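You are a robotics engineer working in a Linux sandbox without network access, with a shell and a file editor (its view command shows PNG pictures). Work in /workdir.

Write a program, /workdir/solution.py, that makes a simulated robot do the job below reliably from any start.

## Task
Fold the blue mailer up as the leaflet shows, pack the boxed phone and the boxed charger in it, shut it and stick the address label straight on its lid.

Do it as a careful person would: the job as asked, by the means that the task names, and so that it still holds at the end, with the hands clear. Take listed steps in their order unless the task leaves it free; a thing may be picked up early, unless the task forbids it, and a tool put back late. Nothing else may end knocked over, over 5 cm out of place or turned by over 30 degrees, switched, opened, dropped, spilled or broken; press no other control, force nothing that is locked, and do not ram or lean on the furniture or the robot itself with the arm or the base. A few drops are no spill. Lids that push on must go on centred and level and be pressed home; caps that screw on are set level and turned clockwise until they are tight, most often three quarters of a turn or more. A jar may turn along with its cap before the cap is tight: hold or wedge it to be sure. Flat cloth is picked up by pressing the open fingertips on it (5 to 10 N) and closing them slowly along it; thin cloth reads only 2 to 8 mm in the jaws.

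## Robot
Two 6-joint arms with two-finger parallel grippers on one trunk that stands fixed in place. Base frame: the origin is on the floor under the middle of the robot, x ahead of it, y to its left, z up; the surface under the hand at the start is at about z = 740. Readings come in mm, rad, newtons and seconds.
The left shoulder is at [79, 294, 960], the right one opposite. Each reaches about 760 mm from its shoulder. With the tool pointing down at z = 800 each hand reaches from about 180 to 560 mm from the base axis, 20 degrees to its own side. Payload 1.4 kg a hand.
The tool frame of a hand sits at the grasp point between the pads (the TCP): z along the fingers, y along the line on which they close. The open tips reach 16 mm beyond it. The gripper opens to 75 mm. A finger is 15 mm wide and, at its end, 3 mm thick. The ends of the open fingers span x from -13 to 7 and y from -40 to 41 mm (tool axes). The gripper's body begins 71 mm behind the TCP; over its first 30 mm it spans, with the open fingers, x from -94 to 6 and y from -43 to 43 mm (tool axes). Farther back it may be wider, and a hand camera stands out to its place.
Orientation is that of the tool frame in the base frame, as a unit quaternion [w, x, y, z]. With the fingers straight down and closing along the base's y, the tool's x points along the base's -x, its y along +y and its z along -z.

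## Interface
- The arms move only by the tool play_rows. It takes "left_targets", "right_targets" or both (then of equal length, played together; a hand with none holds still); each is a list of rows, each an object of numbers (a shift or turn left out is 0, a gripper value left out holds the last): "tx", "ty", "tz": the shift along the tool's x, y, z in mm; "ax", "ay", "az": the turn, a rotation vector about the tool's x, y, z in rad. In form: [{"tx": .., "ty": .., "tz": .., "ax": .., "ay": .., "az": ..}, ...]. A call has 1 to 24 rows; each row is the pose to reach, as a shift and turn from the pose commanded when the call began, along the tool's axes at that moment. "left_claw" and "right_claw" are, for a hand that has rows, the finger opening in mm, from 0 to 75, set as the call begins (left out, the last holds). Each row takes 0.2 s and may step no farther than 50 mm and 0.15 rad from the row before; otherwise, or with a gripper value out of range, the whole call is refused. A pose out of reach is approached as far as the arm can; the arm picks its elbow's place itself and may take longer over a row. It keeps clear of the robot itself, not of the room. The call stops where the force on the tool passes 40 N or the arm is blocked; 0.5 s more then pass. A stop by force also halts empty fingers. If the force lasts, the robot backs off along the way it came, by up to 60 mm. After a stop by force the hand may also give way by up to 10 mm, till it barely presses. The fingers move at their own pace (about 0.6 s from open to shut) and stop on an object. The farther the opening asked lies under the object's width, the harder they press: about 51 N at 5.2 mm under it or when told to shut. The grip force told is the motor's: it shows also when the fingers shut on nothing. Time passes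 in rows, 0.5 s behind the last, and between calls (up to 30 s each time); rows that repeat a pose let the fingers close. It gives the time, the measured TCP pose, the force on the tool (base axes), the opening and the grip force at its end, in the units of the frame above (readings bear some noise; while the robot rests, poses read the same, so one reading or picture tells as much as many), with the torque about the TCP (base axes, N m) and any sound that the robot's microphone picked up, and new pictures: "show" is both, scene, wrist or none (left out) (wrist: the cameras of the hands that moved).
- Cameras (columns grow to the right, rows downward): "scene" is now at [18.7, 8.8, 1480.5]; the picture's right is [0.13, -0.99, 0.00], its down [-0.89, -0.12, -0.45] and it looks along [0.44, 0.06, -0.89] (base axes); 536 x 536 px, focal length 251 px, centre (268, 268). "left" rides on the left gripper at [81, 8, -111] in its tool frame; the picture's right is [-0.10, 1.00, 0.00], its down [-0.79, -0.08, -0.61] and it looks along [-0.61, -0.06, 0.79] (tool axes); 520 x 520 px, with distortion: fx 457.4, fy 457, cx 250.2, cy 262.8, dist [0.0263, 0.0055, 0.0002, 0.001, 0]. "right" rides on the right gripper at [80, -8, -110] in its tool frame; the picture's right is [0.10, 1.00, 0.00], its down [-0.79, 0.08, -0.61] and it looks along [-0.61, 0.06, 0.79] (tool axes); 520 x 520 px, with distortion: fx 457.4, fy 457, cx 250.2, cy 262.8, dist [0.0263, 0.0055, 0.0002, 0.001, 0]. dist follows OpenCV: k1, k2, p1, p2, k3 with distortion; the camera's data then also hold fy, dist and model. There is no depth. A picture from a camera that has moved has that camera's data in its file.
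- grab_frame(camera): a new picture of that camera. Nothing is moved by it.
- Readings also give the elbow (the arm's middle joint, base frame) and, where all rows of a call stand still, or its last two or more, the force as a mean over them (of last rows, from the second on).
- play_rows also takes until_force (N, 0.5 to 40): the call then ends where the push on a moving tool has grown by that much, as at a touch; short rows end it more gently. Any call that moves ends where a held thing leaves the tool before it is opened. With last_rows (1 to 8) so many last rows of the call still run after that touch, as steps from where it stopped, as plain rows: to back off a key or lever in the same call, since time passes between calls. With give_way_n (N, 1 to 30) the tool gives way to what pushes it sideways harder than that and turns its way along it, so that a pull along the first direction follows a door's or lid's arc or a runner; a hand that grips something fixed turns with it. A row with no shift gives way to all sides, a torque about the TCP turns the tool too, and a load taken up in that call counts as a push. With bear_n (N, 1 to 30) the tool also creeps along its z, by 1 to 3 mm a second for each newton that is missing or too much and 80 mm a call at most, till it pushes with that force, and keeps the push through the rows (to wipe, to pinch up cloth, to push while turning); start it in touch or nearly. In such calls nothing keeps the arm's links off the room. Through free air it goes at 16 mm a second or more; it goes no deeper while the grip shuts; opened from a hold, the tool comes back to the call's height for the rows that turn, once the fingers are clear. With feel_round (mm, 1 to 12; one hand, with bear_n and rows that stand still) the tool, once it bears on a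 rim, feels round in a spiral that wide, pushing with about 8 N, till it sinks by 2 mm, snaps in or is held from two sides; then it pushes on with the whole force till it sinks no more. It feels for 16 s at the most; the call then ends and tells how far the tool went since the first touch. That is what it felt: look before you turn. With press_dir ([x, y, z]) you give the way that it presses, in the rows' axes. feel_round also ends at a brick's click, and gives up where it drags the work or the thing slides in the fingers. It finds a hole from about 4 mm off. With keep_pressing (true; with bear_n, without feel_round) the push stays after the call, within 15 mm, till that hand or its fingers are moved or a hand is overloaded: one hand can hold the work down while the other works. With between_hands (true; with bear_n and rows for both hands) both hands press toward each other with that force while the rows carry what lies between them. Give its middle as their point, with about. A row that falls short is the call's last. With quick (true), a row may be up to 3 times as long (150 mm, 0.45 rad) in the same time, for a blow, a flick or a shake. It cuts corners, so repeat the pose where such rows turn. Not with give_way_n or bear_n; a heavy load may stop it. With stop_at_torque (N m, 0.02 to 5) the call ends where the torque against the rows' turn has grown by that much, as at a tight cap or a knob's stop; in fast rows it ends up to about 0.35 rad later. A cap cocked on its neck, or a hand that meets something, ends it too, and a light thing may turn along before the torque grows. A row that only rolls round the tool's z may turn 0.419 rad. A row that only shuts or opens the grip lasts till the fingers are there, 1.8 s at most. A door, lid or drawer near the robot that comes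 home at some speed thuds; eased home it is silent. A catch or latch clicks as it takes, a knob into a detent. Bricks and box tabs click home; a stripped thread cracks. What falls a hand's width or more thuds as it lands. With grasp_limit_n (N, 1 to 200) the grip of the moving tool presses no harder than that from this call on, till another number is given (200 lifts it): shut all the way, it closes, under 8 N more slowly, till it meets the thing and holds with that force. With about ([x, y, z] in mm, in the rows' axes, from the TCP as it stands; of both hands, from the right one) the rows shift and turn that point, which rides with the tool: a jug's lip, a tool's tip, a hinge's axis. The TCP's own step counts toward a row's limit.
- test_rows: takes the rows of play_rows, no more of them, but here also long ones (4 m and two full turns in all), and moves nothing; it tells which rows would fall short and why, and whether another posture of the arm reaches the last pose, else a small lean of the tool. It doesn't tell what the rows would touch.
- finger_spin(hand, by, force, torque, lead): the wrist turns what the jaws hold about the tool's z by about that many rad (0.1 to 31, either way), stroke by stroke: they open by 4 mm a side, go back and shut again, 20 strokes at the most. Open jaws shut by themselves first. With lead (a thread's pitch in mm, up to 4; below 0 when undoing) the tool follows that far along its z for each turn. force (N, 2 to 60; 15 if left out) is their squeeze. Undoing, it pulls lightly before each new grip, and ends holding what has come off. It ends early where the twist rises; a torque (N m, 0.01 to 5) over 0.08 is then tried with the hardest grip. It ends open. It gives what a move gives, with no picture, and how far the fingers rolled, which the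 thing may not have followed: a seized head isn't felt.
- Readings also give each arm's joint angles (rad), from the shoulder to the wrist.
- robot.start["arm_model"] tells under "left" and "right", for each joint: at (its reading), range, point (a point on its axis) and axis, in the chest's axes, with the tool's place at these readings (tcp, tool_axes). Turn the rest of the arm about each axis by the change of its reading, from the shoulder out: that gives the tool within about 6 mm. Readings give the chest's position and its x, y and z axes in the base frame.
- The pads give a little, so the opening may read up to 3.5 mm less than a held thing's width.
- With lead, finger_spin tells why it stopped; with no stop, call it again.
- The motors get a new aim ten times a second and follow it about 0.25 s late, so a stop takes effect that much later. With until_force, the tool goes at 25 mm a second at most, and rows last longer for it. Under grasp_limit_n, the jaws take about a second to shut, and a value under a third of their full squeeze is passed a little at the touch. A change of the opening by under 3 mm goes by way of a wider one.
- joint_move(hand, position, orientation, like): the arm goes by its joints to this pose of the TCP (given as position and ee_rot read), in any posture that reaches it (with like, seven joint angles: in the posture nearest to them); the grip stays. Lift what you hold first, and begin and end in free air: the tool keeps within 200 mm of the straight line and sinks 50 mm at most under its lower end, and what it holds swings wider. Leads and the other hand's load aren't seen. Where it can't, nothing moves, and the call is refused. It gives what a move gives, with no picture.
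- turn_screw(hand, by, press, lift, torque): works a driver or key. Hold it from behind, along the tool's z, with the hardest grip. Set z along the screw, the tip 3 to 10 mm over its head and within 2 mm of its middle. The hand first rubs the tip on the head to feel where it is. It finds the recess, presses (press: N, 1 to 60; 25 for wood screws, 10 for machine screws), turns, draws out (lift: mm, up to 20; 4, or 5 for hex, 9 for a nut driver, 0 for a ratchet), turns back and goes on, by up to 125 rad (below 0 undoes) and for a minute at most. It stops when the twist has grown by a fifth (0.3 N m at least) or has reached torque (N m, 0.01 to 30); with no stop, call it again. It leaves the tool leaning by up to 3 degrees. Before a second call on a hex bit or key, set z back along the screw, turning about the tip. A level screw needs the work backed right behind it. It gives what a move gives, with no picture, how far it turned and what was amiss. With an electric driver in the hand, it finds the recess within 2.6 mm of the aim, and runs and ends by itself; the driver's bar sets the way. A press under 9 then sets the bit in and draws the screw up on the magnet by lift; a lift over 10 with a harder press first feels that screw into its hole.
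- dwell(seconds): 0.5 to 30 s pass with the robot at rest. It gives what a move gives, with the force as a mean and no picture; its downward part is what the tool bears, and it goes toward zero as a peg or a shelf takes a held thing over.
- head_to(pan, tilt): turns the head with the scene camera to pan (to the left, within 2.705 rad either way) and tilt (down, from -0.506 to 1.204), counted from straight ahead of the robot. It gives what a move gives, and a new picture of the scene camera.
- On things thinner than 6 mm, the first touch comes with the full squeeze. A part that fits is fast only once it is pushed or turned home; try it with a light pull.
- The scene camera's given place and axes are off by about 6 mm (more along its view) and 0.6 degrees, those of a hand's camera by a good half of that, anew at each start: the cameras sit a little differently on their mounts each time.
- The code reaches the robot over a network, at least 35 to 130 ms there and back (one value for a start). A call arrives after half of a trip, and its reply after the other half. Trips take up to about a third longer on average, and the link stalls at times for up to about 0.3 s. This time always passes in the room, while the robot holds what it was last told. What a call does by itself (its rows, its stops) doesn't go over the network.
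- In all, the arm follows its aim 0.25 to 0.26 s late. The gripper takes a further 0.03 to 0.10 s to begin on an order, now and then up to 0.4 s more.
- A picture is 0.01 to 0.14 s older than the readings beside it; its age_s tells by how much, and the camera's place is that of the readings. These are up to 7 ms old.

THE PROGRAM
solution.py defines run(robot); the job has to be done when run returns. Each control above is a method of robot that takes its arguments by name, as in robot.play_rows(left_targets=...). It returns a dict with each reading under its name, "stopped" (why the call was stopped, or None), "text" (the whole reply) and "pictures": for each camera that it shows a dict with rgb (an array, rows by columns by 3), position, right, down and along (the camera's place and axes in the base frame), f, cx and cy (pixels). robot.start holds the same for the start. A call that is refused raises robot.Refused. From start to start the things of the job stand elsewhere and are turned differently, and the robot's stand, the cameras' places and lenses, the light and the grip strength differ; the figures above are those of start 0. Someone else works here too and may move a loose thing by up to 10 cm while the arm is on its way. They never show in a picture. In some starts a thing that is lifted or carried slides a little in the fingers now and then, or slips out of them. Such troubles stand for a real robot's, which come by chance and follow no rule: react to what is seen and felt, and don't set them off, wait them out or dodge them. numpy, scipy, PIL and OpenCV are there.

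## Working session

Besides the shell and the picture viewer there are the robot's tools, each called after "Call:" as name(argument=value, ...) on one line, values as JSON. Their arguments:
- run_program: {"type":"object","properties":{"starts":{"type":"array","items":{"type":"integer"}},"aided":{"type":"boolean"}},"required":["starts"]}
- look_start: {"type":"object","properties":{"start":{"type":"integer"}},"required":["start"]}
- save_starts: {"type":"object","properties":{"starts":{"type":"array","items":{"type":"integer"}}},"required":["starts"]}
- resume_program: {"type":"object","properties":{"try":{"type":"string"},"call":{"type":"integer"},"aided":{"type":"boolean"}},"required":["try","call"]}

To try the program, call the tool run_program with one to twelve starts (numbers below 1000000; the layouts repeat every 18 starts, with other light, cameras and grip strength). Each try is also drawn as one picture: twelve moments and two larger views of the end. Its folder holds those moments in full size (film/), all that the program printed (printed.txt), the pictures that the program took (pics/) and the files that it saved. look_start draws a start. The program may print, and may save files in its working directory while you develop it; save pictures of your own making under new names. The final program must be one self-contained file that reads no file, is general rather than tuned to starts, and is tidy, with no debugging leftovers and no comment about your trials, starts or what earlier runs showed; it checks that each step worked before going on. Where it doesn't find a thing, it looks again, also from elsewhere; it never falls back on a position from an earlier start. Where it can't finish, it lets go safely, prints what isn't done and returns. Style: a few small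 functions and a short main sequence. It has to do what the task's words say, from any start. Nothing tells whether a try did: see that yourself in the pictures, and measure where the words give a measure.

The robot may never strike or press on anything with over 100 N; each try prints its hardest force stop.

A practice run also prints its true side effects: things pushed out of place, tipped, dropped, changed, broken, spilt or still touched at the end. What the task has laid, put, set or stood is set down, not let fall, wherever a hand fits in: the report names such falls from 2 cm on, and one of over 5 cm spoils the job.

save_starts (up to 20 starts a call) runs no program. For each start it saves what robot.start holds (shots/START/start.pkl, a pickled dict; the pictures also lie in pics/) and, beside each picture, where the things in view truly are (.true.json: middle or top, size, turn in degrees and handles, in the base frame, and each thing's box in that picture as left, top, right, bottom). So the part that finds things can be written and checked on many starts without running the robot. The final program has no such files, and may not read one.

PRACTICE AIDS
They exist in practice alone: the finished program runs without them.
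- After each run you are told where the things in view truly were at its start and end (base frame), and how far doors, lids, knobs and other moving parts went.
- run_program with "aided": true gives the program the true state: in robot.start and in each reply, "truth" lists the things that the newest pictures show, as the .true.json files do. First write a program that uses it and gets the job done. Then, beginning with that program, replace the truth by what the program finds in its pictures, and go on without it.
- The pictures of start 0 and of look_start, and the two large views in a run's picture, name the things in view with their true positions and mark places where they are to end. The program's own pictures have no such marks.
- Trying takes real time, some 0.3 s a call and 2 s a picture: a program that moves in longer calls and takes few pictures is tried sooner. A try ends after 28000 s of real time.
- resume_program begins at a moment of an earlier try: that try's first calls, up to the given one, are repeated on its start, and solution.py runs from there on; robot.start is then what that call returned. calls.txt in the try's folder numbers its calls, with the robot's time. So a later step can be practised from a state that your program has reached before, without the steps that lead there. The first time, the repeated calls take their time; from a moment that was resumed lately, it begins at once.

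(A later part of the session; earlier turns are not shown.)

```bash
cd /workdir; ls -R runs/002_start0 | head -60; cut -c1-400 runs/002_start0/printed.txt | head -70; cat runs/002_start0/calls.txt | cut -c1-200
```

```text
runs/002_start0:
calls.txt
film
film.png
pics
printed.txt
solution.py

runs/002_start0/film:
00_0s.png
01_0s.png
02_6s.png
03_6s.png
04_6s.png
05_11s.png
06_11s.png
07_12s.png
08_12s.png
09_12s.png
10_12s.png
11_12s.png

runs/002_start0/pics:
000_left.json
000_left.png
000_right.json
000_right.png
000_scene.json
000_scene.png
002_left.json
002_left.png
003_left.json
003_left.png
005_left.json
005_left.png
006_left.json
006_left.png
007_left.json
007_left.png
009_left.json
009_left.png
010_scene.json
010_scene.png
/workdir/runs/002_start0 ['.link', 'solution.py', 'printed.txt', 'pics'] True 2
['Refused', 'start']
dict_keys(['stopped', 'text', 'clock', 'left_position', 'left_ee_rot', 'left_contact_force', 'left_ft_torque', 'left_width', 'left_finger_force', 'left_joint angles', 'left_elbow', 'right_position', 'right_ee_rot', 'right_contact_force', 'right_ft_torque', 'right_width', 'right_finger_force', 'right_joint angles', 'right_elbow', 'chest position', 'chest axes', 'head pan, tilt', 'truth', 'pictures'
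clock: 2.2
left_position: [348.2, 189.8, 956.3]
left_ee_rot: [0.004, 0.0, 1.0, 0.003]
left_contact_force: [-0.4, 0.3, -0.2]
left_ft_torque: [0.0, -0.02, 0.02]
left_width: 74.9
left_finger_force: 0.1
left_joint angles: [0.325, 0.295, 0.0, 1.578, 1.262, 1.58, 0.325]
left_elbow: [152.2, 267.1, 1213.2]
right_position: [298.1, -348.8, 1002.9]
right_ee_rot: [-0.001, 0.002, 1.0, -0.003]
right_contact_force: [-6.2, 1.7, -2.7]
right_ft_torque: [-0.02, 0.06, -0.14]
right_width: 75.0
right_finger_force: 0.0
right_joint angles: [-0.169, 0.056, 0.0, 1.677, 1.408, 1.576, -0.164]
right_elbow: [94.1, -305.4, 1226.6]
right joints allow a turn about the tool's z of: [2.269, -1.92]
chest position: [-0.1, -0.1, 960.0]
chest axes: [[1.0, 0.0, 0.0], [0.0, 1.0, 0.0], [0.0, 0.0, 1.0]]
head pan, tilt: [0.136, 1.107]
[480, 120, 960.0] clock: 4.3
left_position: [479.9, 123.1, 961.0]
left_ee_rot: [0.248, 0.001, 0.969, -0.003]
left_contact_force: [-7.1, 3.9, -2.6]
left_ft_torque: [-0.11, -0.02, -0.02]
left_width: 74.9
left_finger_force: 0.1
left_joint angles: [0.435, 0.44, 0.0, 1.389, 0.85, 1.77, 0.387]
left_elbow: [178.7, 244.4, 1196.8]
right_position: [298.1, -349.3, 1002.4]
right_ee_rot: [-0.002, 0.002, 1.0, -0.003]
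right_contact_force: [-1.8, 1.0, -1.5]
right_ft_torque: [-0.01, 0.04, -0.04]
right_width: 75.0
right_finger_force: 0.1
right_joint angles: [-0.171, 0.059, 0.0, 1.677, 1.408, 1.576, -0.166]
right_elbow: [96.9, -308.0, 1222.5]
left joints allow a turn about the tool's z of: [2.443, -1.571]
chest position: [-0.1, -0.1, 960.0]
chest axes: [[1.0, 0.0, 0.0], [0.0, 1.0, 0.0], [0.0, 0.0, 1.0]]
head pan, tilt: [0.136, 1.107]
[560, 110, 960] clock: 5.7
left_position: [557.7, 106.4, 965.5]
left_ee_rot: [0.298, -0.001, 0.954, -0.008]
left_contact_force: [-11.1, 5.3, -4.2]
left_ft_torque: [-0.12, -0.04, 0.01]
left_width: 74.9
left_finger_force: 0.1
left_joint angles: [0.41, 0.691, 0.0, 1.016, 0.864, 1.787, 0.349]
left_elbow: [231.7, 227.9, 1162.0]
right_position: [298.2, -349.3, 1002.4]
right_ee_rot: [-0.002, 0.002, 1.0, -0.003]
right_contact_force: [-2.7, 1.4, -1.4]
right_ft_torque: [-0.09, 0.04, -0.05]
right_width: 75.0
right_finger_force: 0.1
right_joint angles: [-0.171, 0.059, 0.0, 1.677, 1.408, 1.576, -0.166]
right_elbow: [96.9, -308.0, 1222.5]
left joints allow a turn about the tool's z of: [2.443, -1.745]
chest position: [-0.1, -0.1, 960.0]
chest axes: [[1.0, 0.0, 0.0], [0.0, 1.0, 0.0], [0.0, 0.0, 1.0]]
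head pan, tilt: [0.136, 1.107]
[560, 0, 960] clock: 7.3
left_position: [559.4, 22.0, 963.7]
left_ee_rot: [0.298, 0.002, 0.955, -0.005]
left_contact_force: [-0.3, -0.2, 0.2]
1 2.2 s play_rows
2 4.3 s play_rows
3 5.7 s play_rows
4 7.3 s play_rows
5 9.3 s play_rows
6 10.9 s play_rows
7 12.3 s play_rows
8 12.4 s grab_frame
```

View /workdir/runs/002_start0/film.png

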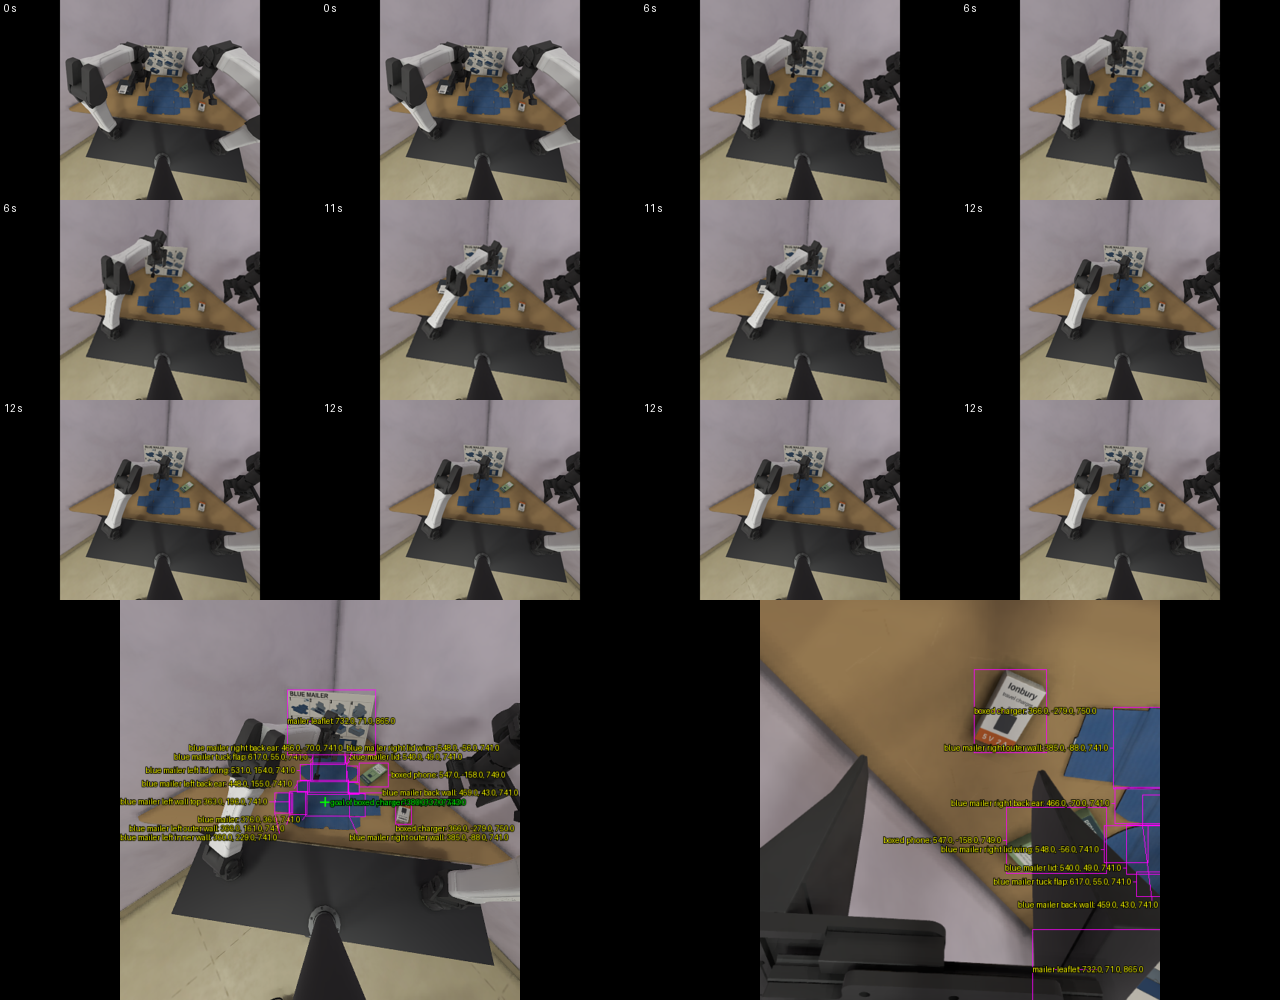

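```bash
cd /workdir; python3 -c "
import cv2, numpy as np
ims=[cv2.rotate(cv2.imread(f'runs/002_start0/pics/{n}_left.png'),cv2.ROTATE_180) for n in ['002','003','005','006','007','009']]
cv2.imwrite('v/a.png',np.vstack([np.hstack(ims[:3]),np.hstack(ims[3:])]))
"; grep -n -E "^\[|left_position|stopped|short|note" runs/002_start0/printed.txt | cut -c1-200; grep -v -E "^(left_|right_|chest|head)" runs/002_start0/printed.txt | cut -c1-300
```

```text
2:['Refused', 'start']
3:dict_keys(['stopped', 'text', 'clock', 'left_position', 'left_ee_rot', 'left_contact_force', 'left_ft_torque', 'left_width', 'left_finger_force', 'left_joint angles', 'left_elbow', 'right_position',
5:left_position: [348.2, 189.8, 956.3]
25:[480, 120, 960.0] clock: 4.3
26:left_position: [479.9, 123.1, 961.0]
46:[560, 110, 960] clock: 5.7
47:left_position: [557.7, 106.4, 965.5]
67:[560, 0, 960] clock: 7.3
68:left_position: [559.4, 22.0, 963.7]
76:left hand out of reach, approached as far as the arm can: row 5 (row 5: the arm can't take that pose from this posture; short by 19.0 mm and 0.0 rad)
89:[580, 110, 900] clock: 9.3
90:left_position: [577.1, 128.7, 892.5]
110:[580, 0, 900] clock: 10.9
111:left_position: [579.1, 17.7, 908.1]
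131:[560, 60, 830] clock: 12.3
132:left_position: [556.2, 77.2, 821.0]
152:dict_keys(['stopped', 'text', 'clock', 'left_position', 'left_ee_rot', 'left_contact_force', 'left_ft_torque', 'left_width', 'left_finger_force', 'left_joint angles', 'left_elbow', 'right_position
153:[{'name': 'blue mailer', 'centre': [376.0, 36.0, 741.0], 'size': [186.0, 103.0, 3.0], 'yaw': -86.0, 'tilt': 0, 'foot_top_z': [740.0, 743.0]}, {'name': 'boxed phone', 'centre': [547.0, -158.0, 749.
154:taken dict_keys(['stopped', 'text', 'taken', 'truth', 'pictures'])
155:[{'name': 'blue mailer', 'centre': [376.0, 36.0, 741.0], 'size': [186.0, 103.0, 3.0], 'yaw': -86.0, 'tilt': 0, 'foot_top_z': [740.0, 743.0]}, {'name': 'boxed phone', 'centre': [547.0, -158.0, 749.
/workdir/runs/002_start0 ['.link', 'solution.py', 'printed.txt', 'pics'] True 2
['Refused', 'start']
dict_keys(['stopped', 'text', 'clock', 'left_position', 'left_ee_rot', 'left_contact_force', 'left_ft_torque', 'left_width', 'left_finger_force', 'left_joint angles', 'left_elbow', 'right_position', 'right_ee_rot', 'right_contact_force', 'right_ft_torque', 'right_width', 'right_finger_force', 'right
clock: 2.2
right joints allow a turn about the tool's z of: [2.269, -1.92]
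[480, 120, 960.0] clock: 4.3
left joints allow a turn about the tool's z of: [2.443, -1.571]
[560, 110, 960] clock: 5.7
left joints allow a turn about the tool's z of: [2.443, -1.745]
[560, 0, 960] clock: 7.3
left hand out of reach, approached as far as the arm can: row 5 (row 5: the arm can't take that pose from this posture; short by 19.0 mm and 0.0 rad)
left joints allow a turn about the tool's z of: [0.0, -0.175]
[580, 110, 900] clock: 9.3
left joints allow a turn about the tool's z of: [2.443, -1.745]
[580, 0, 900] clock: 10.9
left joints allow a turn about the tool's z of: [2.618, -1.571]
[560, 60, 830] clock: 12.3
left joints allow a turn about the tool's z of: [2.443, -1.571]
dict_keys(['stopped', 'text', 'clock', 'left_position', 'left_ee_rot', 'left_contact_force', 'left_ft_torque', 'left_width', 'left_finger_force', 'left_joint angles', 'left_elbow', 'right_position', 'right_ee_rot', 'right_contact_force', 'right_ft_torque', 'right_width', 'right_finger_force', 'right
[{'name': 'blue mailer', 'centre': [376.0, 36.0, 741.0], 'size': [186.0, 103.0, 3.0], 'yaw': -86.0, 'tilt': 0, 'foot_top_z': [740.0, 743.0]}, {'name': 'boxed phone', 'centre': [547.0, -158.0, 749.0], 'size': [56.0, 128.0, 19.0], 'yaw': 46.0, 'tilt': 0, 'foot_top_z': [740.0, 759.0]}, {'name': 'blue m
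taken dict_keys(['stopped', 'text', 'taken', 'truth', 'pictures'])
[{'name': 'blue mailer', 'centre': [376.0, 36.0, 741.0], 'size': [186.0, 103.0, 3.0], 'yaw': -86.0, 'tilt': 0, 'foot_top_z': [740.0, 743.0]}, {'name': 'boxed phone', 'centre': [547.0, -158.0, 749.0], 'size': [56.0, 128.0, 19.0], 'yaw': 46.0, 'tilt': 0, 'foot_top_z': [740.0, 759.0]}, {'name': 'blue m
```

View /workdir/v/a.png

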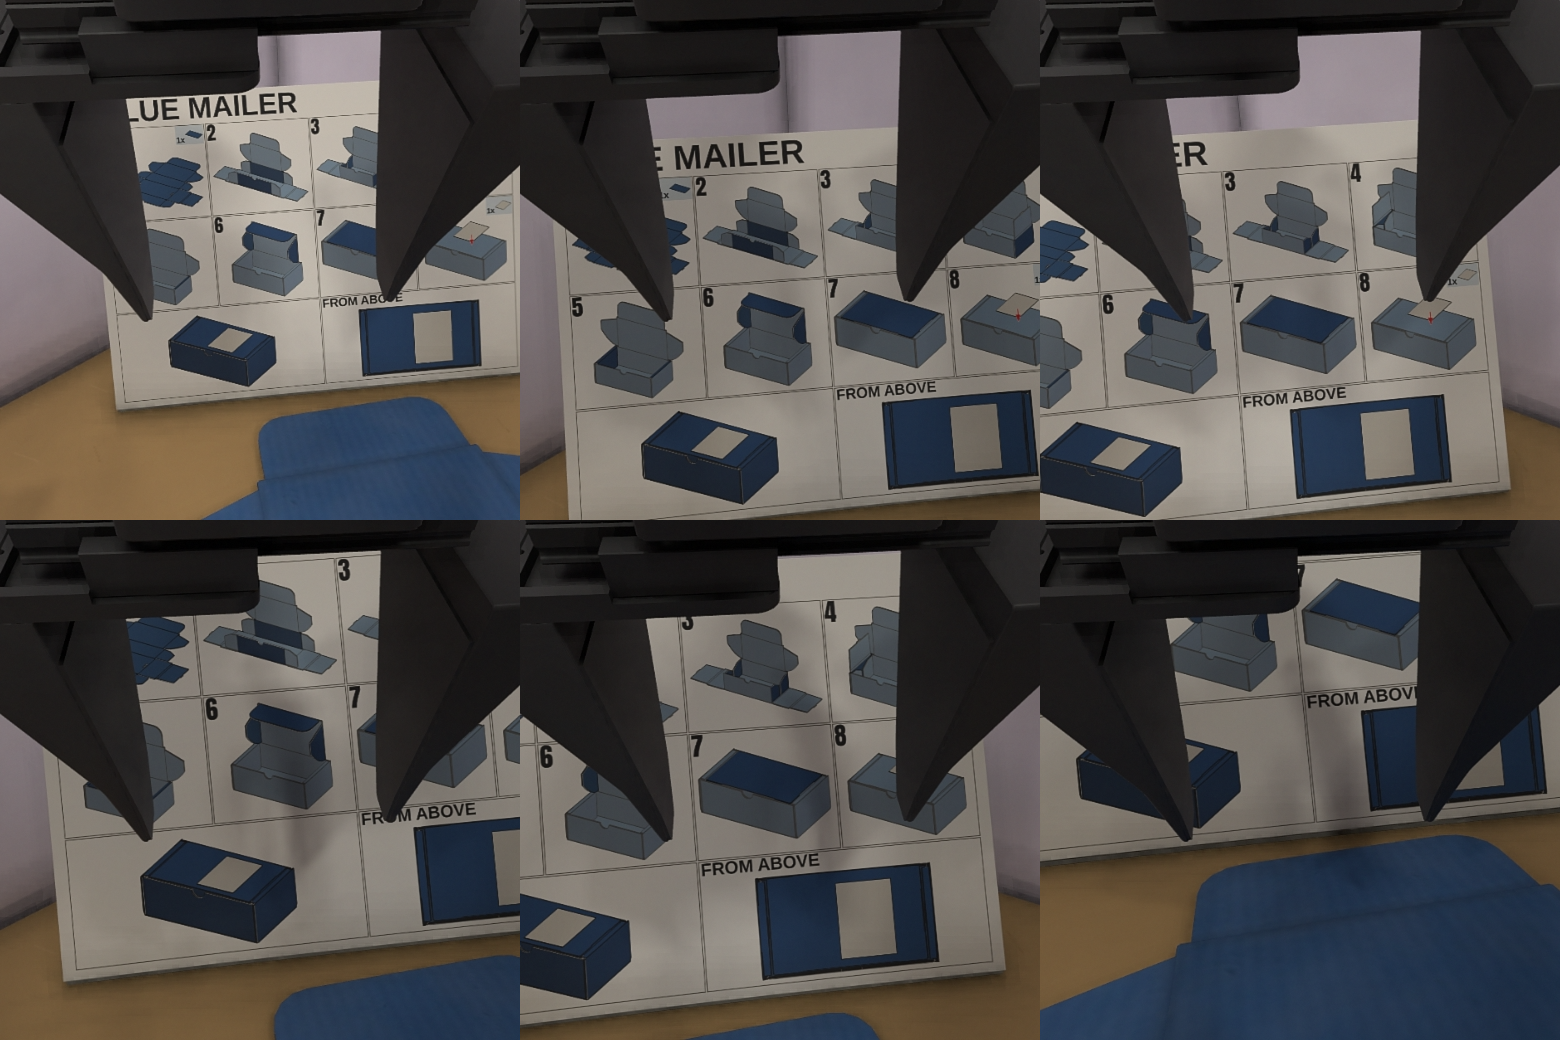

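```bash
cd /workdir; python3 -c "
import cv2, numpy as np
L=lambda n: cv2.rotate(cv2.imread(f'runs/002_start0/pics/{n}_left.png'),cv2.ROTATE_180)
def c(n,x,y,w=150,h=130): return cv2.convertScaleAbs(cv2.resize(L(n)[y:y+h,x:x+w],(w*10//3,h*10//3),interpolation=cv2.INTER_CUBIC),alpha=1.7)
ims=[c('006',195,35),c('007',160,80),c('005',300,150),c('003',45,285),c('006',200,170),c('007',170,210),c('005',310,260),c('006',140,300),c('007',270,330)]
cv2.imwrite('v/a.png',np.vstack([np.hstack(ims[i:i+3]) for i in (0,3,6)]))
"
python3 -c "
import json, numpy as np, collections
D=collections.defaultdict(list)
for i in range(18):
    T={}
    for c in ['scene','left','right']:
        for t in json.load(open(f'shots/{i}/pics/000_{c}.true.json'))['things']: T[t['name']]=t
    m=T['blue mailer']; 
    ax=[t for n,t in T.items() if n=='blue mailer left outer wall' or n=='blue mailer left inner wall' or n=='blue mailer left wall top']
    a=np.radians(m['yaw']+90); R=np.array([[np.cos(a),-np.sin(a),0],[np.sin(a),np.cos(a),0],[0,0,1]]); c=np.array(m['centre'])*[1,1,0]+[0,0,740]
    for n,t in T.items():
        for k in ['centre','pivot','handles','top']:
            if k in t and n.startswith('blue'): D[n,k].append((np.array(t[k]).reshape(-1,3)[0]-c)@R)
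        if n in ('label feeder','mailer leaflet'): print(i,n,t['centre'],t['size'],t['yaw'])
for k in sorted(D): print(k,np.round(np.mean(D[k],0),1),np.round(np.std(D[k],0),1),len(D[k]))
"

```

```text
0 label feeder [457.0, 384.0, 777.0] [120.0, 118.0, 75.0] -90.0
('blue mailer', 'centre') [0.  0.  1.1] [0.  0.  0.2] 18
('blue mailer back wall', 'centre') [83.2 -0.2  1.1] [0.4 0.7 0.2] 15
('blue mailer back wall', 'pivot') [51.5 -0.2  1.1] [0.5 0.6 0.2] 15
('blue mailer front wall', 'centre') [-82.9   0.    1.1] [0.4 0.5 0.2] 17
('blue mailer front wall', 'pivot') [-51.7  -0.    1. ] [0.4 0.3 0. ] 17
('blue mailer inside', 'top') [3.9 0.2 3. ] [0.4 0.3 0. ] 18
('blue mailer left back ear', 'centre') [ 81.4 112.5   1.1] [0.7 0.6 0.3] 14
('blue mailer left back ear', 'handles') [ 77.5 129.3   1.1] [0.8 0.6 0.3] 14
('blue mailer left back ear', 'pivot') [83.5 89.9  1.1] [0.6 0.5 0.3] 14
('blue mailer left front ear', 'centre') [-81.5 112.6   1. ] [0.7 0.6 0. ] 17
('blue mailer left front ear', 'handles') [-77.9 129.4   1. ] [0.8 0.4 0. ] 17
('blue mailer left front ear', 'pivot') [-83.8  89.9   1. ] [0.7 0.5 0. ] 17
('blue mailer left inner wall', 'centre') [ -0.2 193.8   1.1] [1.1 0.3 0.3] 15
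('blue mailer left inner wall', 'handles') [  0.  217.2   1.1] [1.2 0.3 0.3] 15
('blue mailer left inner wall', 'pivot') [ -0.  163.    1.1] [1.  0.3 0.2] 15
('blue mailer left lid wing', 'centre') [164.  105.4   1. ] [0.7 0.7 0. ] 6
('blue mailer left lid wing', 'handles') [173.6 128.3   1. ] [0.7 0.6 0. ] 6
('blue mailer left lid wing', 'pivot') [162.5  82.2   1. ] [0.6 1.  0. ] 6
('blue mailer left outer wall', 'centre') [-1.000e-01  1.249e+02  1.100e+00] [0.8 0.4 0.2] 18
('blue mailer left outer wall', 'pivot') [ 0.1 93.3  1.1] [0.6 0.3 0.2] 18
('blue mailer left wall top', 'centre') [  0.2 159.8   1.1] [0.9 0.4 0.2] 18
('blue mailer left wall top', 'pivot') [1.000e-01 1.563e+02 1.100e+00] [1.  0.4 0.2] 18
('blue mailer lid', 'centre') [ 1.644e+02 -1.000e-01  1.000e+00] [0.4 0.4 0. ] 4
('blue mailer lid', 'pivot') [114.2  -0.2   1. ] [0.5 0.1 0. ] 4
('blue mailer right back ear', 'centre') [  81.1 -112.8    1. ] [0.6 0.5 0. ] 8
('blue mailer right back ear', 'handles') [  77.4 -129.7    1. ] [0.7 0.4 0. ] 8
('blue mailer right back ear', 'pivot') [ 83.4 -90.1   1. ] [0.4 0.4 0. ] 8
('blue mailer right front ear', 'centre') [ -81.7 -112.5    1.1] [0.6 0.4 0.2] 17
('blue mailer right front ear', 'handles') [ -77.9 -129.5    1.1] [0.8 0.6 0.2] 17
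('blue mailer right front ear', 'pivot') [-83.8 -89.9   1.1] [0.6 0.6 0.2] 17
('blue mailer right inner wall', 'centre') [  -0.2 -193.8    1.1] [1.2 0.3 0.3] 13
('blue mailer right inner wall', 'handles') [  -0.3 -217.1    1.1] [1.4 0.3 0.3] 13
('blue mailer right inner wall', 'pivot') [  -0.4 -163.1    1.1] [0.9 0.4 0.3] 13
('blue mailer right lid wing', 'centre') [ 163.9 -105.9    1. ] [0.6 0.5 0. ] 4
('blue mailer right lid wing', 'handles') [ 173.3 -129.     1. ] [0.8 0.5 0. ] 4
('blue mailer right lid wing', 'pivot') [162.5 -82.8   1. ] [0.3 0.4 0. ] 4
('blue mailer right outer wall', 'centre') [  -0.3 -125.     1.1] [0.6 0.3 0.3] 17
('blue mailer right outer wall', 'pivot') [ -0.  -93.3   1.1] [0.6 0.4 0.2] 17
('blue mailer right wall top', 'centre') [  -0.4 -159.9    1.1] [1.  0.3 0.3] 13
('blue mailer right wall top', 'pivot') [  -0.4 -156.4    1.1] [0.9 0.3 0.3] 13
('blue mailer tuck flap', 'centre') [242.2  -0.9   1. ] [0. 0. 0.] 1
('blue mailer tuck flap', 'handles') [ 2.628e+02 -2.000e-01  1.000e+00] [0. 0. 0.] 1
('blue mailer tuck flap', 'pivot') [215.   -0.5   1. ] [0. 0. 0.] 1
```

View /workdir/v/a.png

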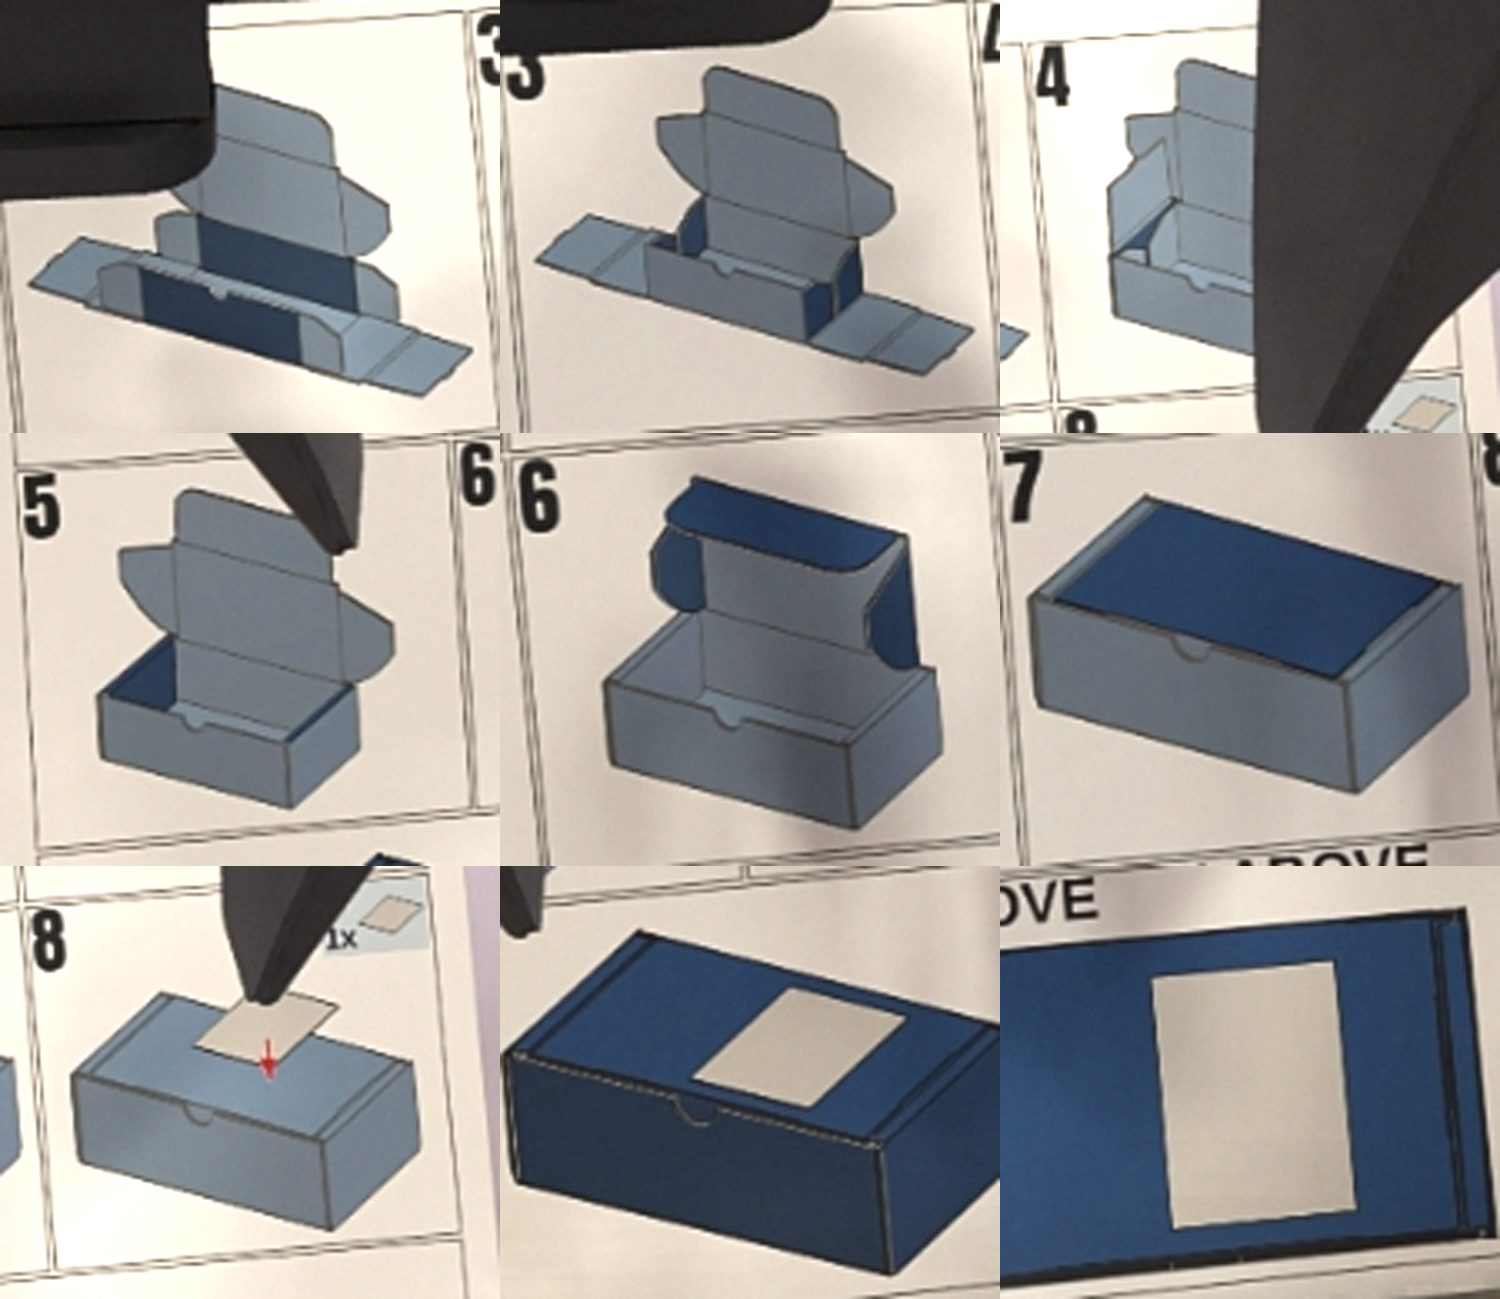

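```bash
cd /workdir; mkdir -p dev
cat > dev/fitfk.py <<'EOF'
import pickle, numpy as np, re, glob
from scipy.spatial.transform import Rotation as Rot
from scipy.optimize import least_squares
data=[]
for i in range(18):
    s=pickle.load(open(f'/workdir/shots/{i}/start.pkl','rb'))
    for h in ('left','right'):
        data.append((h,np.array(s[h+'_joint angles']),np.array(s[h+'_position']),np.array(s[h+'_ee_rot'])))
txt=open('/workdir/runs/002_start0/printed.txt').read()
for h in ('left','right'):
    g=lambda k:[np.array(eval(x)) for x in re.findall(h+'_'+k+r': (\[.*?\])',txt)]
    for q,p,o in zip(g('joint angles'),g('position'),g('ee_rot')): data.append((h,q,p,o))
def rx(a): return Rot.from_rotvec([a,0,0]).as_matrix()
def ry(a): return Rot.from_rotvec([0,a,0]).as_matrix()
def rz(a): return Rot.from_rotvec([0,0,a]).as_matrix()
def fk(h,q,P):
    s=1 if h=='left' else -1
    q=np.delete(q,2)
    p=np.array([60,300*s,960.]); R=rz(-s*q[0])
    p=p+R@[20,0,P[0]]; R=R@ry(q[1])
    p=p+R@[0,0,P[1]]; R=R@ry(q[2]-np.pi/2)
    p=p+R@[P[2],0,P[3]]; R=R@ry(q[3])
    p=p+R@[P[4],0,P[5]]; R=R@rz(s*(q[4]-np.pi/2)*P[8])
    R=R@rx(s*q[5]*P[9])
    p=p+R@[P[6],0,P[7]]
    return p,R@np.array([[0,0,1],[0,1,0],[-1,0,0]])
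for a in (1,-1):
  for b in (1,-1):
    def res(P):
        P=np.r_[P,a,b]; out=[]
        for h,q,p,o in data:
            pp,R=fk(h,q,P); out+=list(pp-p)+list(100*(Rot.from_quat(o[[1,2,3,0]]).inv()*Rot.from_matrix(R)).as_rotvec())
        return np.array(out)
    r=least_squares(res,[0,264,245,60,70,0,170,-44])
    print(a,b,np.round(r.x,2),np.round(r.fun.reshape(-1,6).std(0),2))
EOF
python3 dev/fitfk.py
```

```text
1 1 [-20.43 278.96 239.09  47.85  58.78 -70.73 164.7   41.17] [ 4.58  3.8   1.92  0.1   0.12 93.72]
1 -1 [ 3.1000e-01  2.6390e+02  2.4488e+02  6.0090e+01  7.4290e+01 -3.0000e-02
  1.6630e+02 -4.3870e+01] [0.22 0.23 0.22 0.09 0.11 0.1 ]
-1 1 [ -17.67  276.49  238.2    47.93  384.97  -69.44 -160.99   41.37] [ 4.71  3.81  2.12 16.83  0.12 93.56]
-1 -1 [   2.85  261.69  244.17   60.17  407.33    1.25 -166.25  -43.93] [ 0.26  0.24  0.44 14.95  6.71  0.1 ]
```

```bash
cd /workdir; cat > dev/kin.py <<'EOF'
import numpy as np
from scipy.spatial.transform import Rotation as Rot

SIDE = {'left': 1, 'right': -1}
Q_MIN = np.array([-2.583, -1.535, 0.035, -1.535, 0.035, -2.059])
Q_MAX = np.array([3.019, 2.059, 3.054, 1.535, 3.106, 2.059])
FLANGE = np.array([[0., 0, 1], [0, 1, 0], [-1, 0, 0]])
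DOWN = np.diag([-1., 1, -1])


def rx(a):
    c, s = np.cos(a), np.sin(a)
    return np.array([[1, 0, 0], [0, c, -s], [0, s, c]])


def ry(a):
    c, s = np.cos(a), np.sin(a)
    return np.array([[c, 0, s], [0, 1, 0], [-s, 0, c]])


def rz(a):
    c, s = np.cos(a), np.sin(a)
    return np.array([[c, -s, 0], [s, c, 0], [0, 0, 1]])


def frame(R=np.eye(3), p=(0, 0, 0)):
    T = np.eye(4)
    T[:3, :3], T[:3, 3] = R, p
    return T


def inv(T):
    return frame(T[:3, :3].T, -T[:3, :3].T @ T[:3, 3])


def apply(T, p):
    return np.asarray(p, float) @ T[:3, :3].T + T[:3, 3]


def twist(v):
    return frame(Rot.from_rotvec(v[3:]).as_matrix(), v[:3])


def untwist(T):
    return np.r_[T[:3, 3], Rot.from_matrix(T[:3, :3]).as_rotvec()]


def chain(hand, q):
    """Joint points, joint axes and the tool frame at joint angles q."""
    s = SIDE[hand]
    p0 = np.array([60., 300 * s, 960])
    R0 = rz(-s * q[0])
    p1 = p0 + R0 @ [20, 0, 0]
    p2 = p1 + R0 @ ry(q[1]) @ [0, 0, 264]
    p3 = p2 + R0 @ ry(q[1] + q[2] - np.pi / 2) @ [245, 0, 60]
    R3 = R0 @ ry(q[1] + q[2] + q[3] - np.pi / 2)
    p4 = p3 + R3 @ [74, 0, 0]
    R4 = R3 @ rz(s * (q[4] - np.pi / 2))
    R5 = R4 @ rx(-s * q[5])
    axes = np.array([[0, 0, -s], R0[:, 1], R0[:, 1], R0[:, 1], s * R3[:, 2], -s * R4[:, 0]])
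    return np.array([p0, p1, p2, p3, p4, p4]), axes, frame(R5 @ FLANGE, p4 + R5 @ [166.3, 0, -44])


def fk(hand, q):
    return chain(hand, q)[2]


def jacobian(hand, q):
    points, axes, T = chain(hand, q)
    return np.vstack([np.cross(axes, T[:3, 3] - points).T, axes.T])


def ik(hand, T):
    """Joint angles for a tool frame, or None where the arm is too short."""
    s = SIDE[hand]
    w = apply(T, [-44, 0, -166.3]) - [60, 300 * s, 960]
    turn = np.arctan2(w[1], w[0])
    M = rz(-turn) @ T[:3, :3] @ FLANGE.T
    yaw, pitch = np.arcsin(M[1, 0]), np.arctan2(-M[2, 0], M[0, 0])
    if pitch < -np.pi / 2:
        pitch += 2 * np.pi
    N = rz(-yaw) @ ry(-pitch) @ M
    u, v = np.hypot(w[0], w[1]) - 20 - 74 * np.cos(pitch), w[2] + 74 * np.sin(pitch)
    fore, d = np.hypot(245, 60), np.hypot(u, v)
    c = (d * d - 264 ** 2 - fore ** 2) / (2 * 264 * fore)
    if abs(c) > 1:
        return None
    bend = np.arccos(c)
    q1 = np.arctan2(u, v) - np.arctan2(fore * np.sin(bend), 264 + fore * c)
    q2 = bend + np.arctan2(60, 245)
    return np.array([-s * turn, q1, q2, pitch + np.pi / 2 - q1 - q2, np.pi / 2 + s * yaw, -s * np.arctan2(N[2, 1], N[1, 1])])


def margin(hand, T):
    """How far (rad) the nearest joint is from its limit at this tool frame; below 0 if out of reach."""
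    q = ik(hand, T)
    return -1. if q is None else min((q - Q_MIN).min(), (Q_MAX - q).min(), q[2] - 0.4)


def blend(A, B, t):
    turn = Rot.from_matrix(A[:3, :3].T @ B[:3, :3]).as_rotvec()
    return frame(A[:3, :3] @ Rot.from_rotvec(turn * t).as_matrix(), A[:3, 3] + t * (B[:3, 3] - A[:3, 3]))


def gap(A, B):
    d = untwist(inv(A) @ B)
    return np.linalg.norm(d[:3]), np.linalg.norm(d[3:])
EOF
cat > dev/raw.py <<'EOF'
import pickle, numpy as np
from kin import *
def tool(r,h):
    return frame(Rot.from_quat(np.array(r[h+'_ee_rot'])[[1,2,3,0]]).as_matrix(), r[h+'_position'])
def joints(r,h): return np.delete(r[h+'_joint angles'],2)
def row(A,B): return dict(zip(['tx','ty','tz','ax','ay','az'], map(float, untwist(inv(A)@B))))
class Raw:
    def __init__(s, robot):
        s.robot=robot; s.r=robot.start; s.cmd={h:tool(s.r,h) for h in SIDE}; s.log=[dict(r=s.r,cmd=dict(s.cmd),tag='start')]
    def go(s, tag='', step=30, astep=0.12, hold=0, left=None, right=None, **kw):
        G={h:T for h,T in (('left',left),('right',right)) if T is not None}
        n=1
        for h,T in G.items():
            d,a=gap(s.cmd[h],T); n=max(n,int(np.ceil(d/step)),int(np.ceil(a/astep)))
        P={h:[blend(s.cmd[h],T,(i+1)/n) for i in range(n)]+[T]*hold for h,T in G.items()}
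        n+=hold
        for k in range(0,n,24):
            a=dict(kw)
            if k+24<n: a.pop('show',None)
            s.r=s.robot.play_rows(**{h+'_targets':[row(s.cmd[h],T) for T in P[h][k:k+24]] for h in G}, **a)
            for h in G: s.cmd[h]=P[h][k:k+24][-1]
            s.log.append(dict(r=s.r,cmd=dict(s.cmd),tag=tag))
            extra=[l for l in s.r['text'].split('\n') if not l.startswith(('left_','right_','chest','head','clock')) and 'joints allow' not in l]
            if extra: print(tag,extra)
        return s.r
    def save(s): pickle.dump(s.log,open('log.pkl','wb'))
EOF
cat > solution.py <<'EOF'
import sys; sys.path.insert(0,'/workdir/dev')
from raw import *
def run(robot):
    b=Raw(robot); rng=np.random.default_rng(1)
    m=[t for t in robot.start['truth'] if t['name']=='blue mailer'][0]
    c=np.array(m['centre'],float)
    park={h:frame(DOWN,[280,330*s,1000]) for h,s in SIDE.items()}
    b.go('park',show='scene',**park)
    for h,s in SIDE.items():
        n=0
        while n<24:
            R=rz(rng.uniform(-1.5,1.0)*s)@ry(rng.uniform(-0.4,0.6))@rx(rng.uniform(-0.5,0.5))@DOWN
            aim=c+[rng.uniform(-40,80),rng.uniform(-80,80),0]
            d=R@np.array([-0.45,0,0.89]); dist=rng.uniform(220,380)
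            p=aim-d*dist-R@[81,0,-111]
            T=frame(R,p)
            if p[2]<810 or p[0]>520 or p[0]<200 or p[1]*s<-120: continue
            if min(margin(h,blend(b.cmd[h],T,t)) for t in np.linspace(0,1,12))<0.12: continue
            if abs(ik(h,T)[5]-ik(h,b.cmd[h])[5])>2.2: continue
            b.go('cal',show='wrist',**{h:T}); n+=1
        b.go('park',**{h:park[h]})
    b.save()
EOF
python3 -c "
import sys; sys.path.insert(0,'dev')
from raw import *
s=pickle.load(open('shots/3/start.pkl','rb'))
for h in SIDE:
    q=joints(s,h); print(q, ik(h,tool(s,h)).round(3), gap(fk(h,q),tool(s,h)))
    q=q+np.random.randn(6)*.3; print(np.abs(ik(h,fk(h,q))-q).max())
    J=jacobian(h,q); dq=np.random.randn(6)*1e-5; A,B=fk(h,q),fk(h,q+dq); print(J@dq, B[:3,3]-A[:3,3], Rot.from_matrix(B[:3,:3]@A[:3,:3].T).as_rotvec())
"
```

```text
[0.557 0.298 1.576 1.265 1.564 0.552] [0.557 0.301 1.575 1.266 1.564 0.551] (np.float64(0.44949556918551703), np.float64(0.0030304520409273))
2.220446049250313e-16
[ 3.58052863e-03  2.86210303e-03 -4.29927521e-03  8.07428695e-06
 -2.52938045e-06  1.94201135e-05] [ 0.00358049  0.00286215 -0.00429927] [ 8.07429086e-06 -2.52937830e-06  1.94200957e-05]
[0.354 0.34  1.522 1.274 1.564 0.353] [0.354 0.339 1.523 1.274 1.564 0.352] (np.float64(0.4184913036677441), np.float64(0.0013635055008825087))
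8.881784197001252e-16
[-3.86025854e-03 -4.09564777e-03 -1.77965198e-03  3.31818533e-06
  2.66575390e-05  9.19877754e-06] [-0.0038603  -0.00409561 -0.00177958] [3.31840295e-06 2.66576400e-05 9.19868269e-06]
```

Call:
run_program(starts=[0,3], aided=true)

```text
start 0: the program ran to its end; ended at 126 s after 51 calls; force stops 0; side effects: none; picture: runs/003_start0/film.png
truly, at the start (base frame, mm): blue mailer middle [376.0, 36.0, 741.0], turned -86.0 degrees; boxed phone middle [547.0, -158.0, 749.0], turned 46.0 degrees; blue mailer inside top [380.0, 37.0, 743.0], turned -86.0 degrees; boxed charger middle [366.0, -279.0, 750.0], turned 77.0 degrees; address label middle [414.0, 384.0, 815.0], turned -90.0 degrees; blue mailer left wall top middle [363.0, 196.0, 741.0], turned to -0.0 degrees (shut 90.0, open 0.0); blue mailer left outer wall middle [366.0, 161.0, 741.0], turned to -0.0 degrees (shut 90.0, open 0.0); blue mailer left inner wall middle [360.0, 229.0, 741.0], turned to -0.0 degrees (shut 90.0, open 0.0); blue mailer left front ear middle [286.0, 142.0, 741.0], turned to -0.0 degrees (shut 90.0, open 0.0); blue mailer left back ear middle [448.0, 155.0, 741.0], turned to 0.0 degrees (shut 90.0, open 0.0); blue mailer front wall middle [293.0, 30.0, 741.0], turned to 0.0 degrees (shut 90.0, open 0.0); blue mailer right front ear middle [303.0, -82.0, 741.0], turned to -0.0 degrees (shut 90.0, open 0.0); blue mailer back wall middle [459.0, 43.0, 741.0], turned to -0.0 degrees (shut 90.0, open 0.0); blue mailer left lid wing middle [531.0, 154.0, 741.0], turned to 0.0 degrees (shut 90.0, open 0.0); label feeder middle [457.0, 384.0, 777.0], turned -90.0 degrees; blue mailer right inner wall middle [391.0, -157.0, 741.0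], turned to -0.0 degrees (shut 90.0, open 0.0)
truly, at the end (base frame, mm): blue mailer middle [376.0, 36.0, 741.0], turned -86.0 degrees; boxed phone middle [547.0, -158.0, 749.0], turned 46.0 degrees; blue mailer inside top [380.0, 37.0, 743.0], turned -86.0 degrees; boxed charger middle [366.0, -279.0, 750.0], turned 77.0 degrees; address label middle [414.0, 384.0, 815.0], turned -90.0 degrees; blue mailer left inner wall middle [360.0, 229.0, 741.0], turned to -0.0 degrees (shut 90.0, open 0.0); label feeder middle [457.0, 384.0, 777.0], turned -90.0 degrees; blue mailer left wall top middle [363.0, 196.0, 741.0], turned to -0.0 degrees (shut 90.0, open 0.0); blue mailer left front ear middle [286.0, 142.0, 741.0], turned to -0.0 degrees (shut 90.0, open 0.0); blue mailer left outer wall middle [366.0, 161.0, 741.0], turned to -0.0 degrees (shut 90.0, open 0.0); blue mailer right inner wall middle [391.0, -157.0, 741.0], turned to -0.0 degrees (shut 90.0, open 0.0); blue mailer right wall top middle [388.0, -123.0, 741.0], turned to -0.0 degrees (shut 90.0, open 0.0); blue mailer right front ear middle [303.0, -82.0, 741.0], turned to -0.0 degrees (shut 90.0, open 0.0); blue mailer left back ear middle [448.0, 155.0, 741.0], turned to 0.0 degrees (shut 90.0, open 0.0); blue mailer right outer wall middle [385.0, -88.0, 741.0], turned to -0.0 degrees (shut 90.0, open 0.0); blue mailer front wall middle [293.0, 30.0, 741.0], turned to 0.0 degrees (shut 90.0, open 0.0)
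truly, parts that move: blue mailer left wall top turns from 90 (shut) to 0 (open) degrees: -0 at the start, -0 to -0 on the way, -0 at the end; blue mailer left outer wall turns from 90 (shut) to 0 (open) degrees: -0 at the start, -0 to -0 on the way, -0 at the end; blue mailer left inner wall turns from 90 (shut) to 0 (open) degrees: -0 at the start, -0 to -0 on the way, -0 at the end; blue mailer left front ear turns from 90 (shut) to 0 (open) degrees: -0 at the start, -0 to -0 on the way, -0 at the end; blue mailer left back ear turns from 90 (shut) to 0 (open) degrees: 0 at the start, 0 to 0 on the way, 0 at the end; blue mailer front wall turns from 90 (shut) to 0 (open) degrees: 0 at the start, 0 to 0 on the way, 0 at the end; blue mailer right front ear turns from 90 (shut) to 0 (open) degrees: -0 at the start, -0 to -0 on the way, -0 at the end; blue mailer back wall turns from 90 (shut) to 0 (open) degrees: -0 at the start, -0 to -0 on the way, -0 at the end

start 3: the program ran to its end; ended at 128 s after 51 calls; force stops 0; side effects: none; picture: runs/003_start3/film.png
truly, at the start (base frame, mm): blue mailer middle [367.0, 50.0, 741.0], turned -96.0 degrees; boxed phone middle [354.0, -320.0, 749.0], turned 104.0 degrees; blue mailer inside top [371.0, 50.0, 743.0], turned -96.0 degrees; boxed charger middle [474.0, -181.0, 750.0], turned -45.0 degrees; address label middle [468.0, 358.0, 815.0], turned -101.0 degrees; blue mailer right inner wall middle [347.0, -143.0, 741.0], turned to -0.0 degrees (shut 90.0, open 0.0); blue mailer front wall middle [285.0, 59.0, 741.0], turned to 0.0 degrees (shut 90.0, open 0.0); blue mailer left front ear middle [298.0, 171.0, 741.0], turned to -0.0 degrees (shut 90.0, open 0.0); blue mailer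 right wall top middle [351.0, -109.0, 741.0], turned to -0.0 degrees (shut 90.0, open 0.0); blue mailer left outer wall middle [380.0, 174.0, 741.0], turned to -0.0 degrees (shut 90.0, open 0.0); blue mailer right outer wall middle [354.0, -74.0, 741.0], turned to -0.0 degrees (shut 90.0, open 0.0); blue mailer left wall top middle [384.0, 209.0, 741.0], turned to -0.0 degrees (shut 90.0, open 0.0); blue mailer right back ear middle [437.0, -70.0, 741.0], turned to 0.0 degrees (shut 90.0, open 0.0); blue mailer right front ear middle [274.0, -53.0, 741.0], turned to -0.0 degrees (shut 90.0, open 0.0); blue mailer left inner wall middle [387.0, 243.0, 741.0], turned to -0.0 degrees (shut 90.0, open 0.0); blue mailer back wall middle [450.0, 41.0, 741.0], turned to -0.0 degrees (shut 90.0, open 0.0)
truly, at the end (base frame, mm): blue mailer middle [367.0, 50.0, 741.0], turned -96.0 degrees; boxed phone middle [354.0, -320.0, 749.0], turned 104.0 degrees; blue mailer inside top [371.0, 50.0, 743.0], turned -96.0 degrees; boxed charger middle [474.0, -181.0, 750.0], turned -45.0 degrees; address label middle [468.0, 358.0, 815.0], turned -101.0 degrees; blue mailer left inner wall middle [387.0, 243.0, 741.0], turned to -0.0 degrees (shut 90.0, open 0.0); blue mailer left wall top middle [384.0, 209.0, 741.0], turned to -0.0 degrees (shut 90.0, open 0.0); blue mailer left front ear middle [298.0, 171.0, 741.0], turned to -0.0 degrees (shut 90.0, open 0.0); blue mailer left outer wall middle [380.0, 174.0, 741.0], turned to -0.0 degrees (shut 90.0, open 0.0); blue mailer right inner wall middle [347.0, -143.0, 741.0], turned to -0.0 degrees (shut 90.0, open 0.0); label feeder middle [510.0, 350.0, 777.0], turned -101.0 degrees; blue mailer right wall top middle [351.0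, -109.0, 741.0], turned to -0.0 degrees (shut 90.0, open 0.0); blue mailer left back ear middle [460.0, 154.0, 741.0], turned to 0.0 degrees (shut 90.0, open 0.0); blue mailer right outer wall middle [354.0, -74.0, 741.0], turned to -0.0 degrees (shut 90.0, open 0.0); blue mailer right front ear middle [274.0, -53.0, 741.0], turned to -0.0 degrees (shut 90.0, open 0.0); blue mailer front wall middle [285.0, 59.0, 741.0], turned to 0.0 degrees (shut 90.0, open 0.0)
truly, parts that move: blue mailer right inner wall turns from 90 (shut) to 0 (open) degrees: -0 at the start, -0 to -0 on the way, -0 at the end; blue mailer front wall turns from 90 (shut) to 0 (open) degrees: 0 at the start, 0 to 0 on the way, 0 at the end; blue mailer left front ear turns from 90 (shut) to 0 (open) degrees: -0 at the start, -0 to -0 on the way, -0 at the end; blue mailer right wall top turns from 90 (shut) to 0 (open) degrees: -0 at the start, -0 to -0 on the way, -0 at the end; blue mailer left outer wall turns from 90 (shut) to 0 (open) degrees: -0 at the start, -0 to -0 on the way, -0 at the end; blue mailer right outer wall turns from 90 (shut) to 0 (open) degrees: -0 at the start, -0 to -0 on the way, -0 at the end; blue mailer left wall top turns from 90 (shut) to 0 (open) degrees: -0 at the start, -0 to -0 on the way, -0 at the end; blue mailer right back ear turns from 90 (shut) to 0 (open) degrees: 0 at the start, 0 to 0 on the way, 0 at the end
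```

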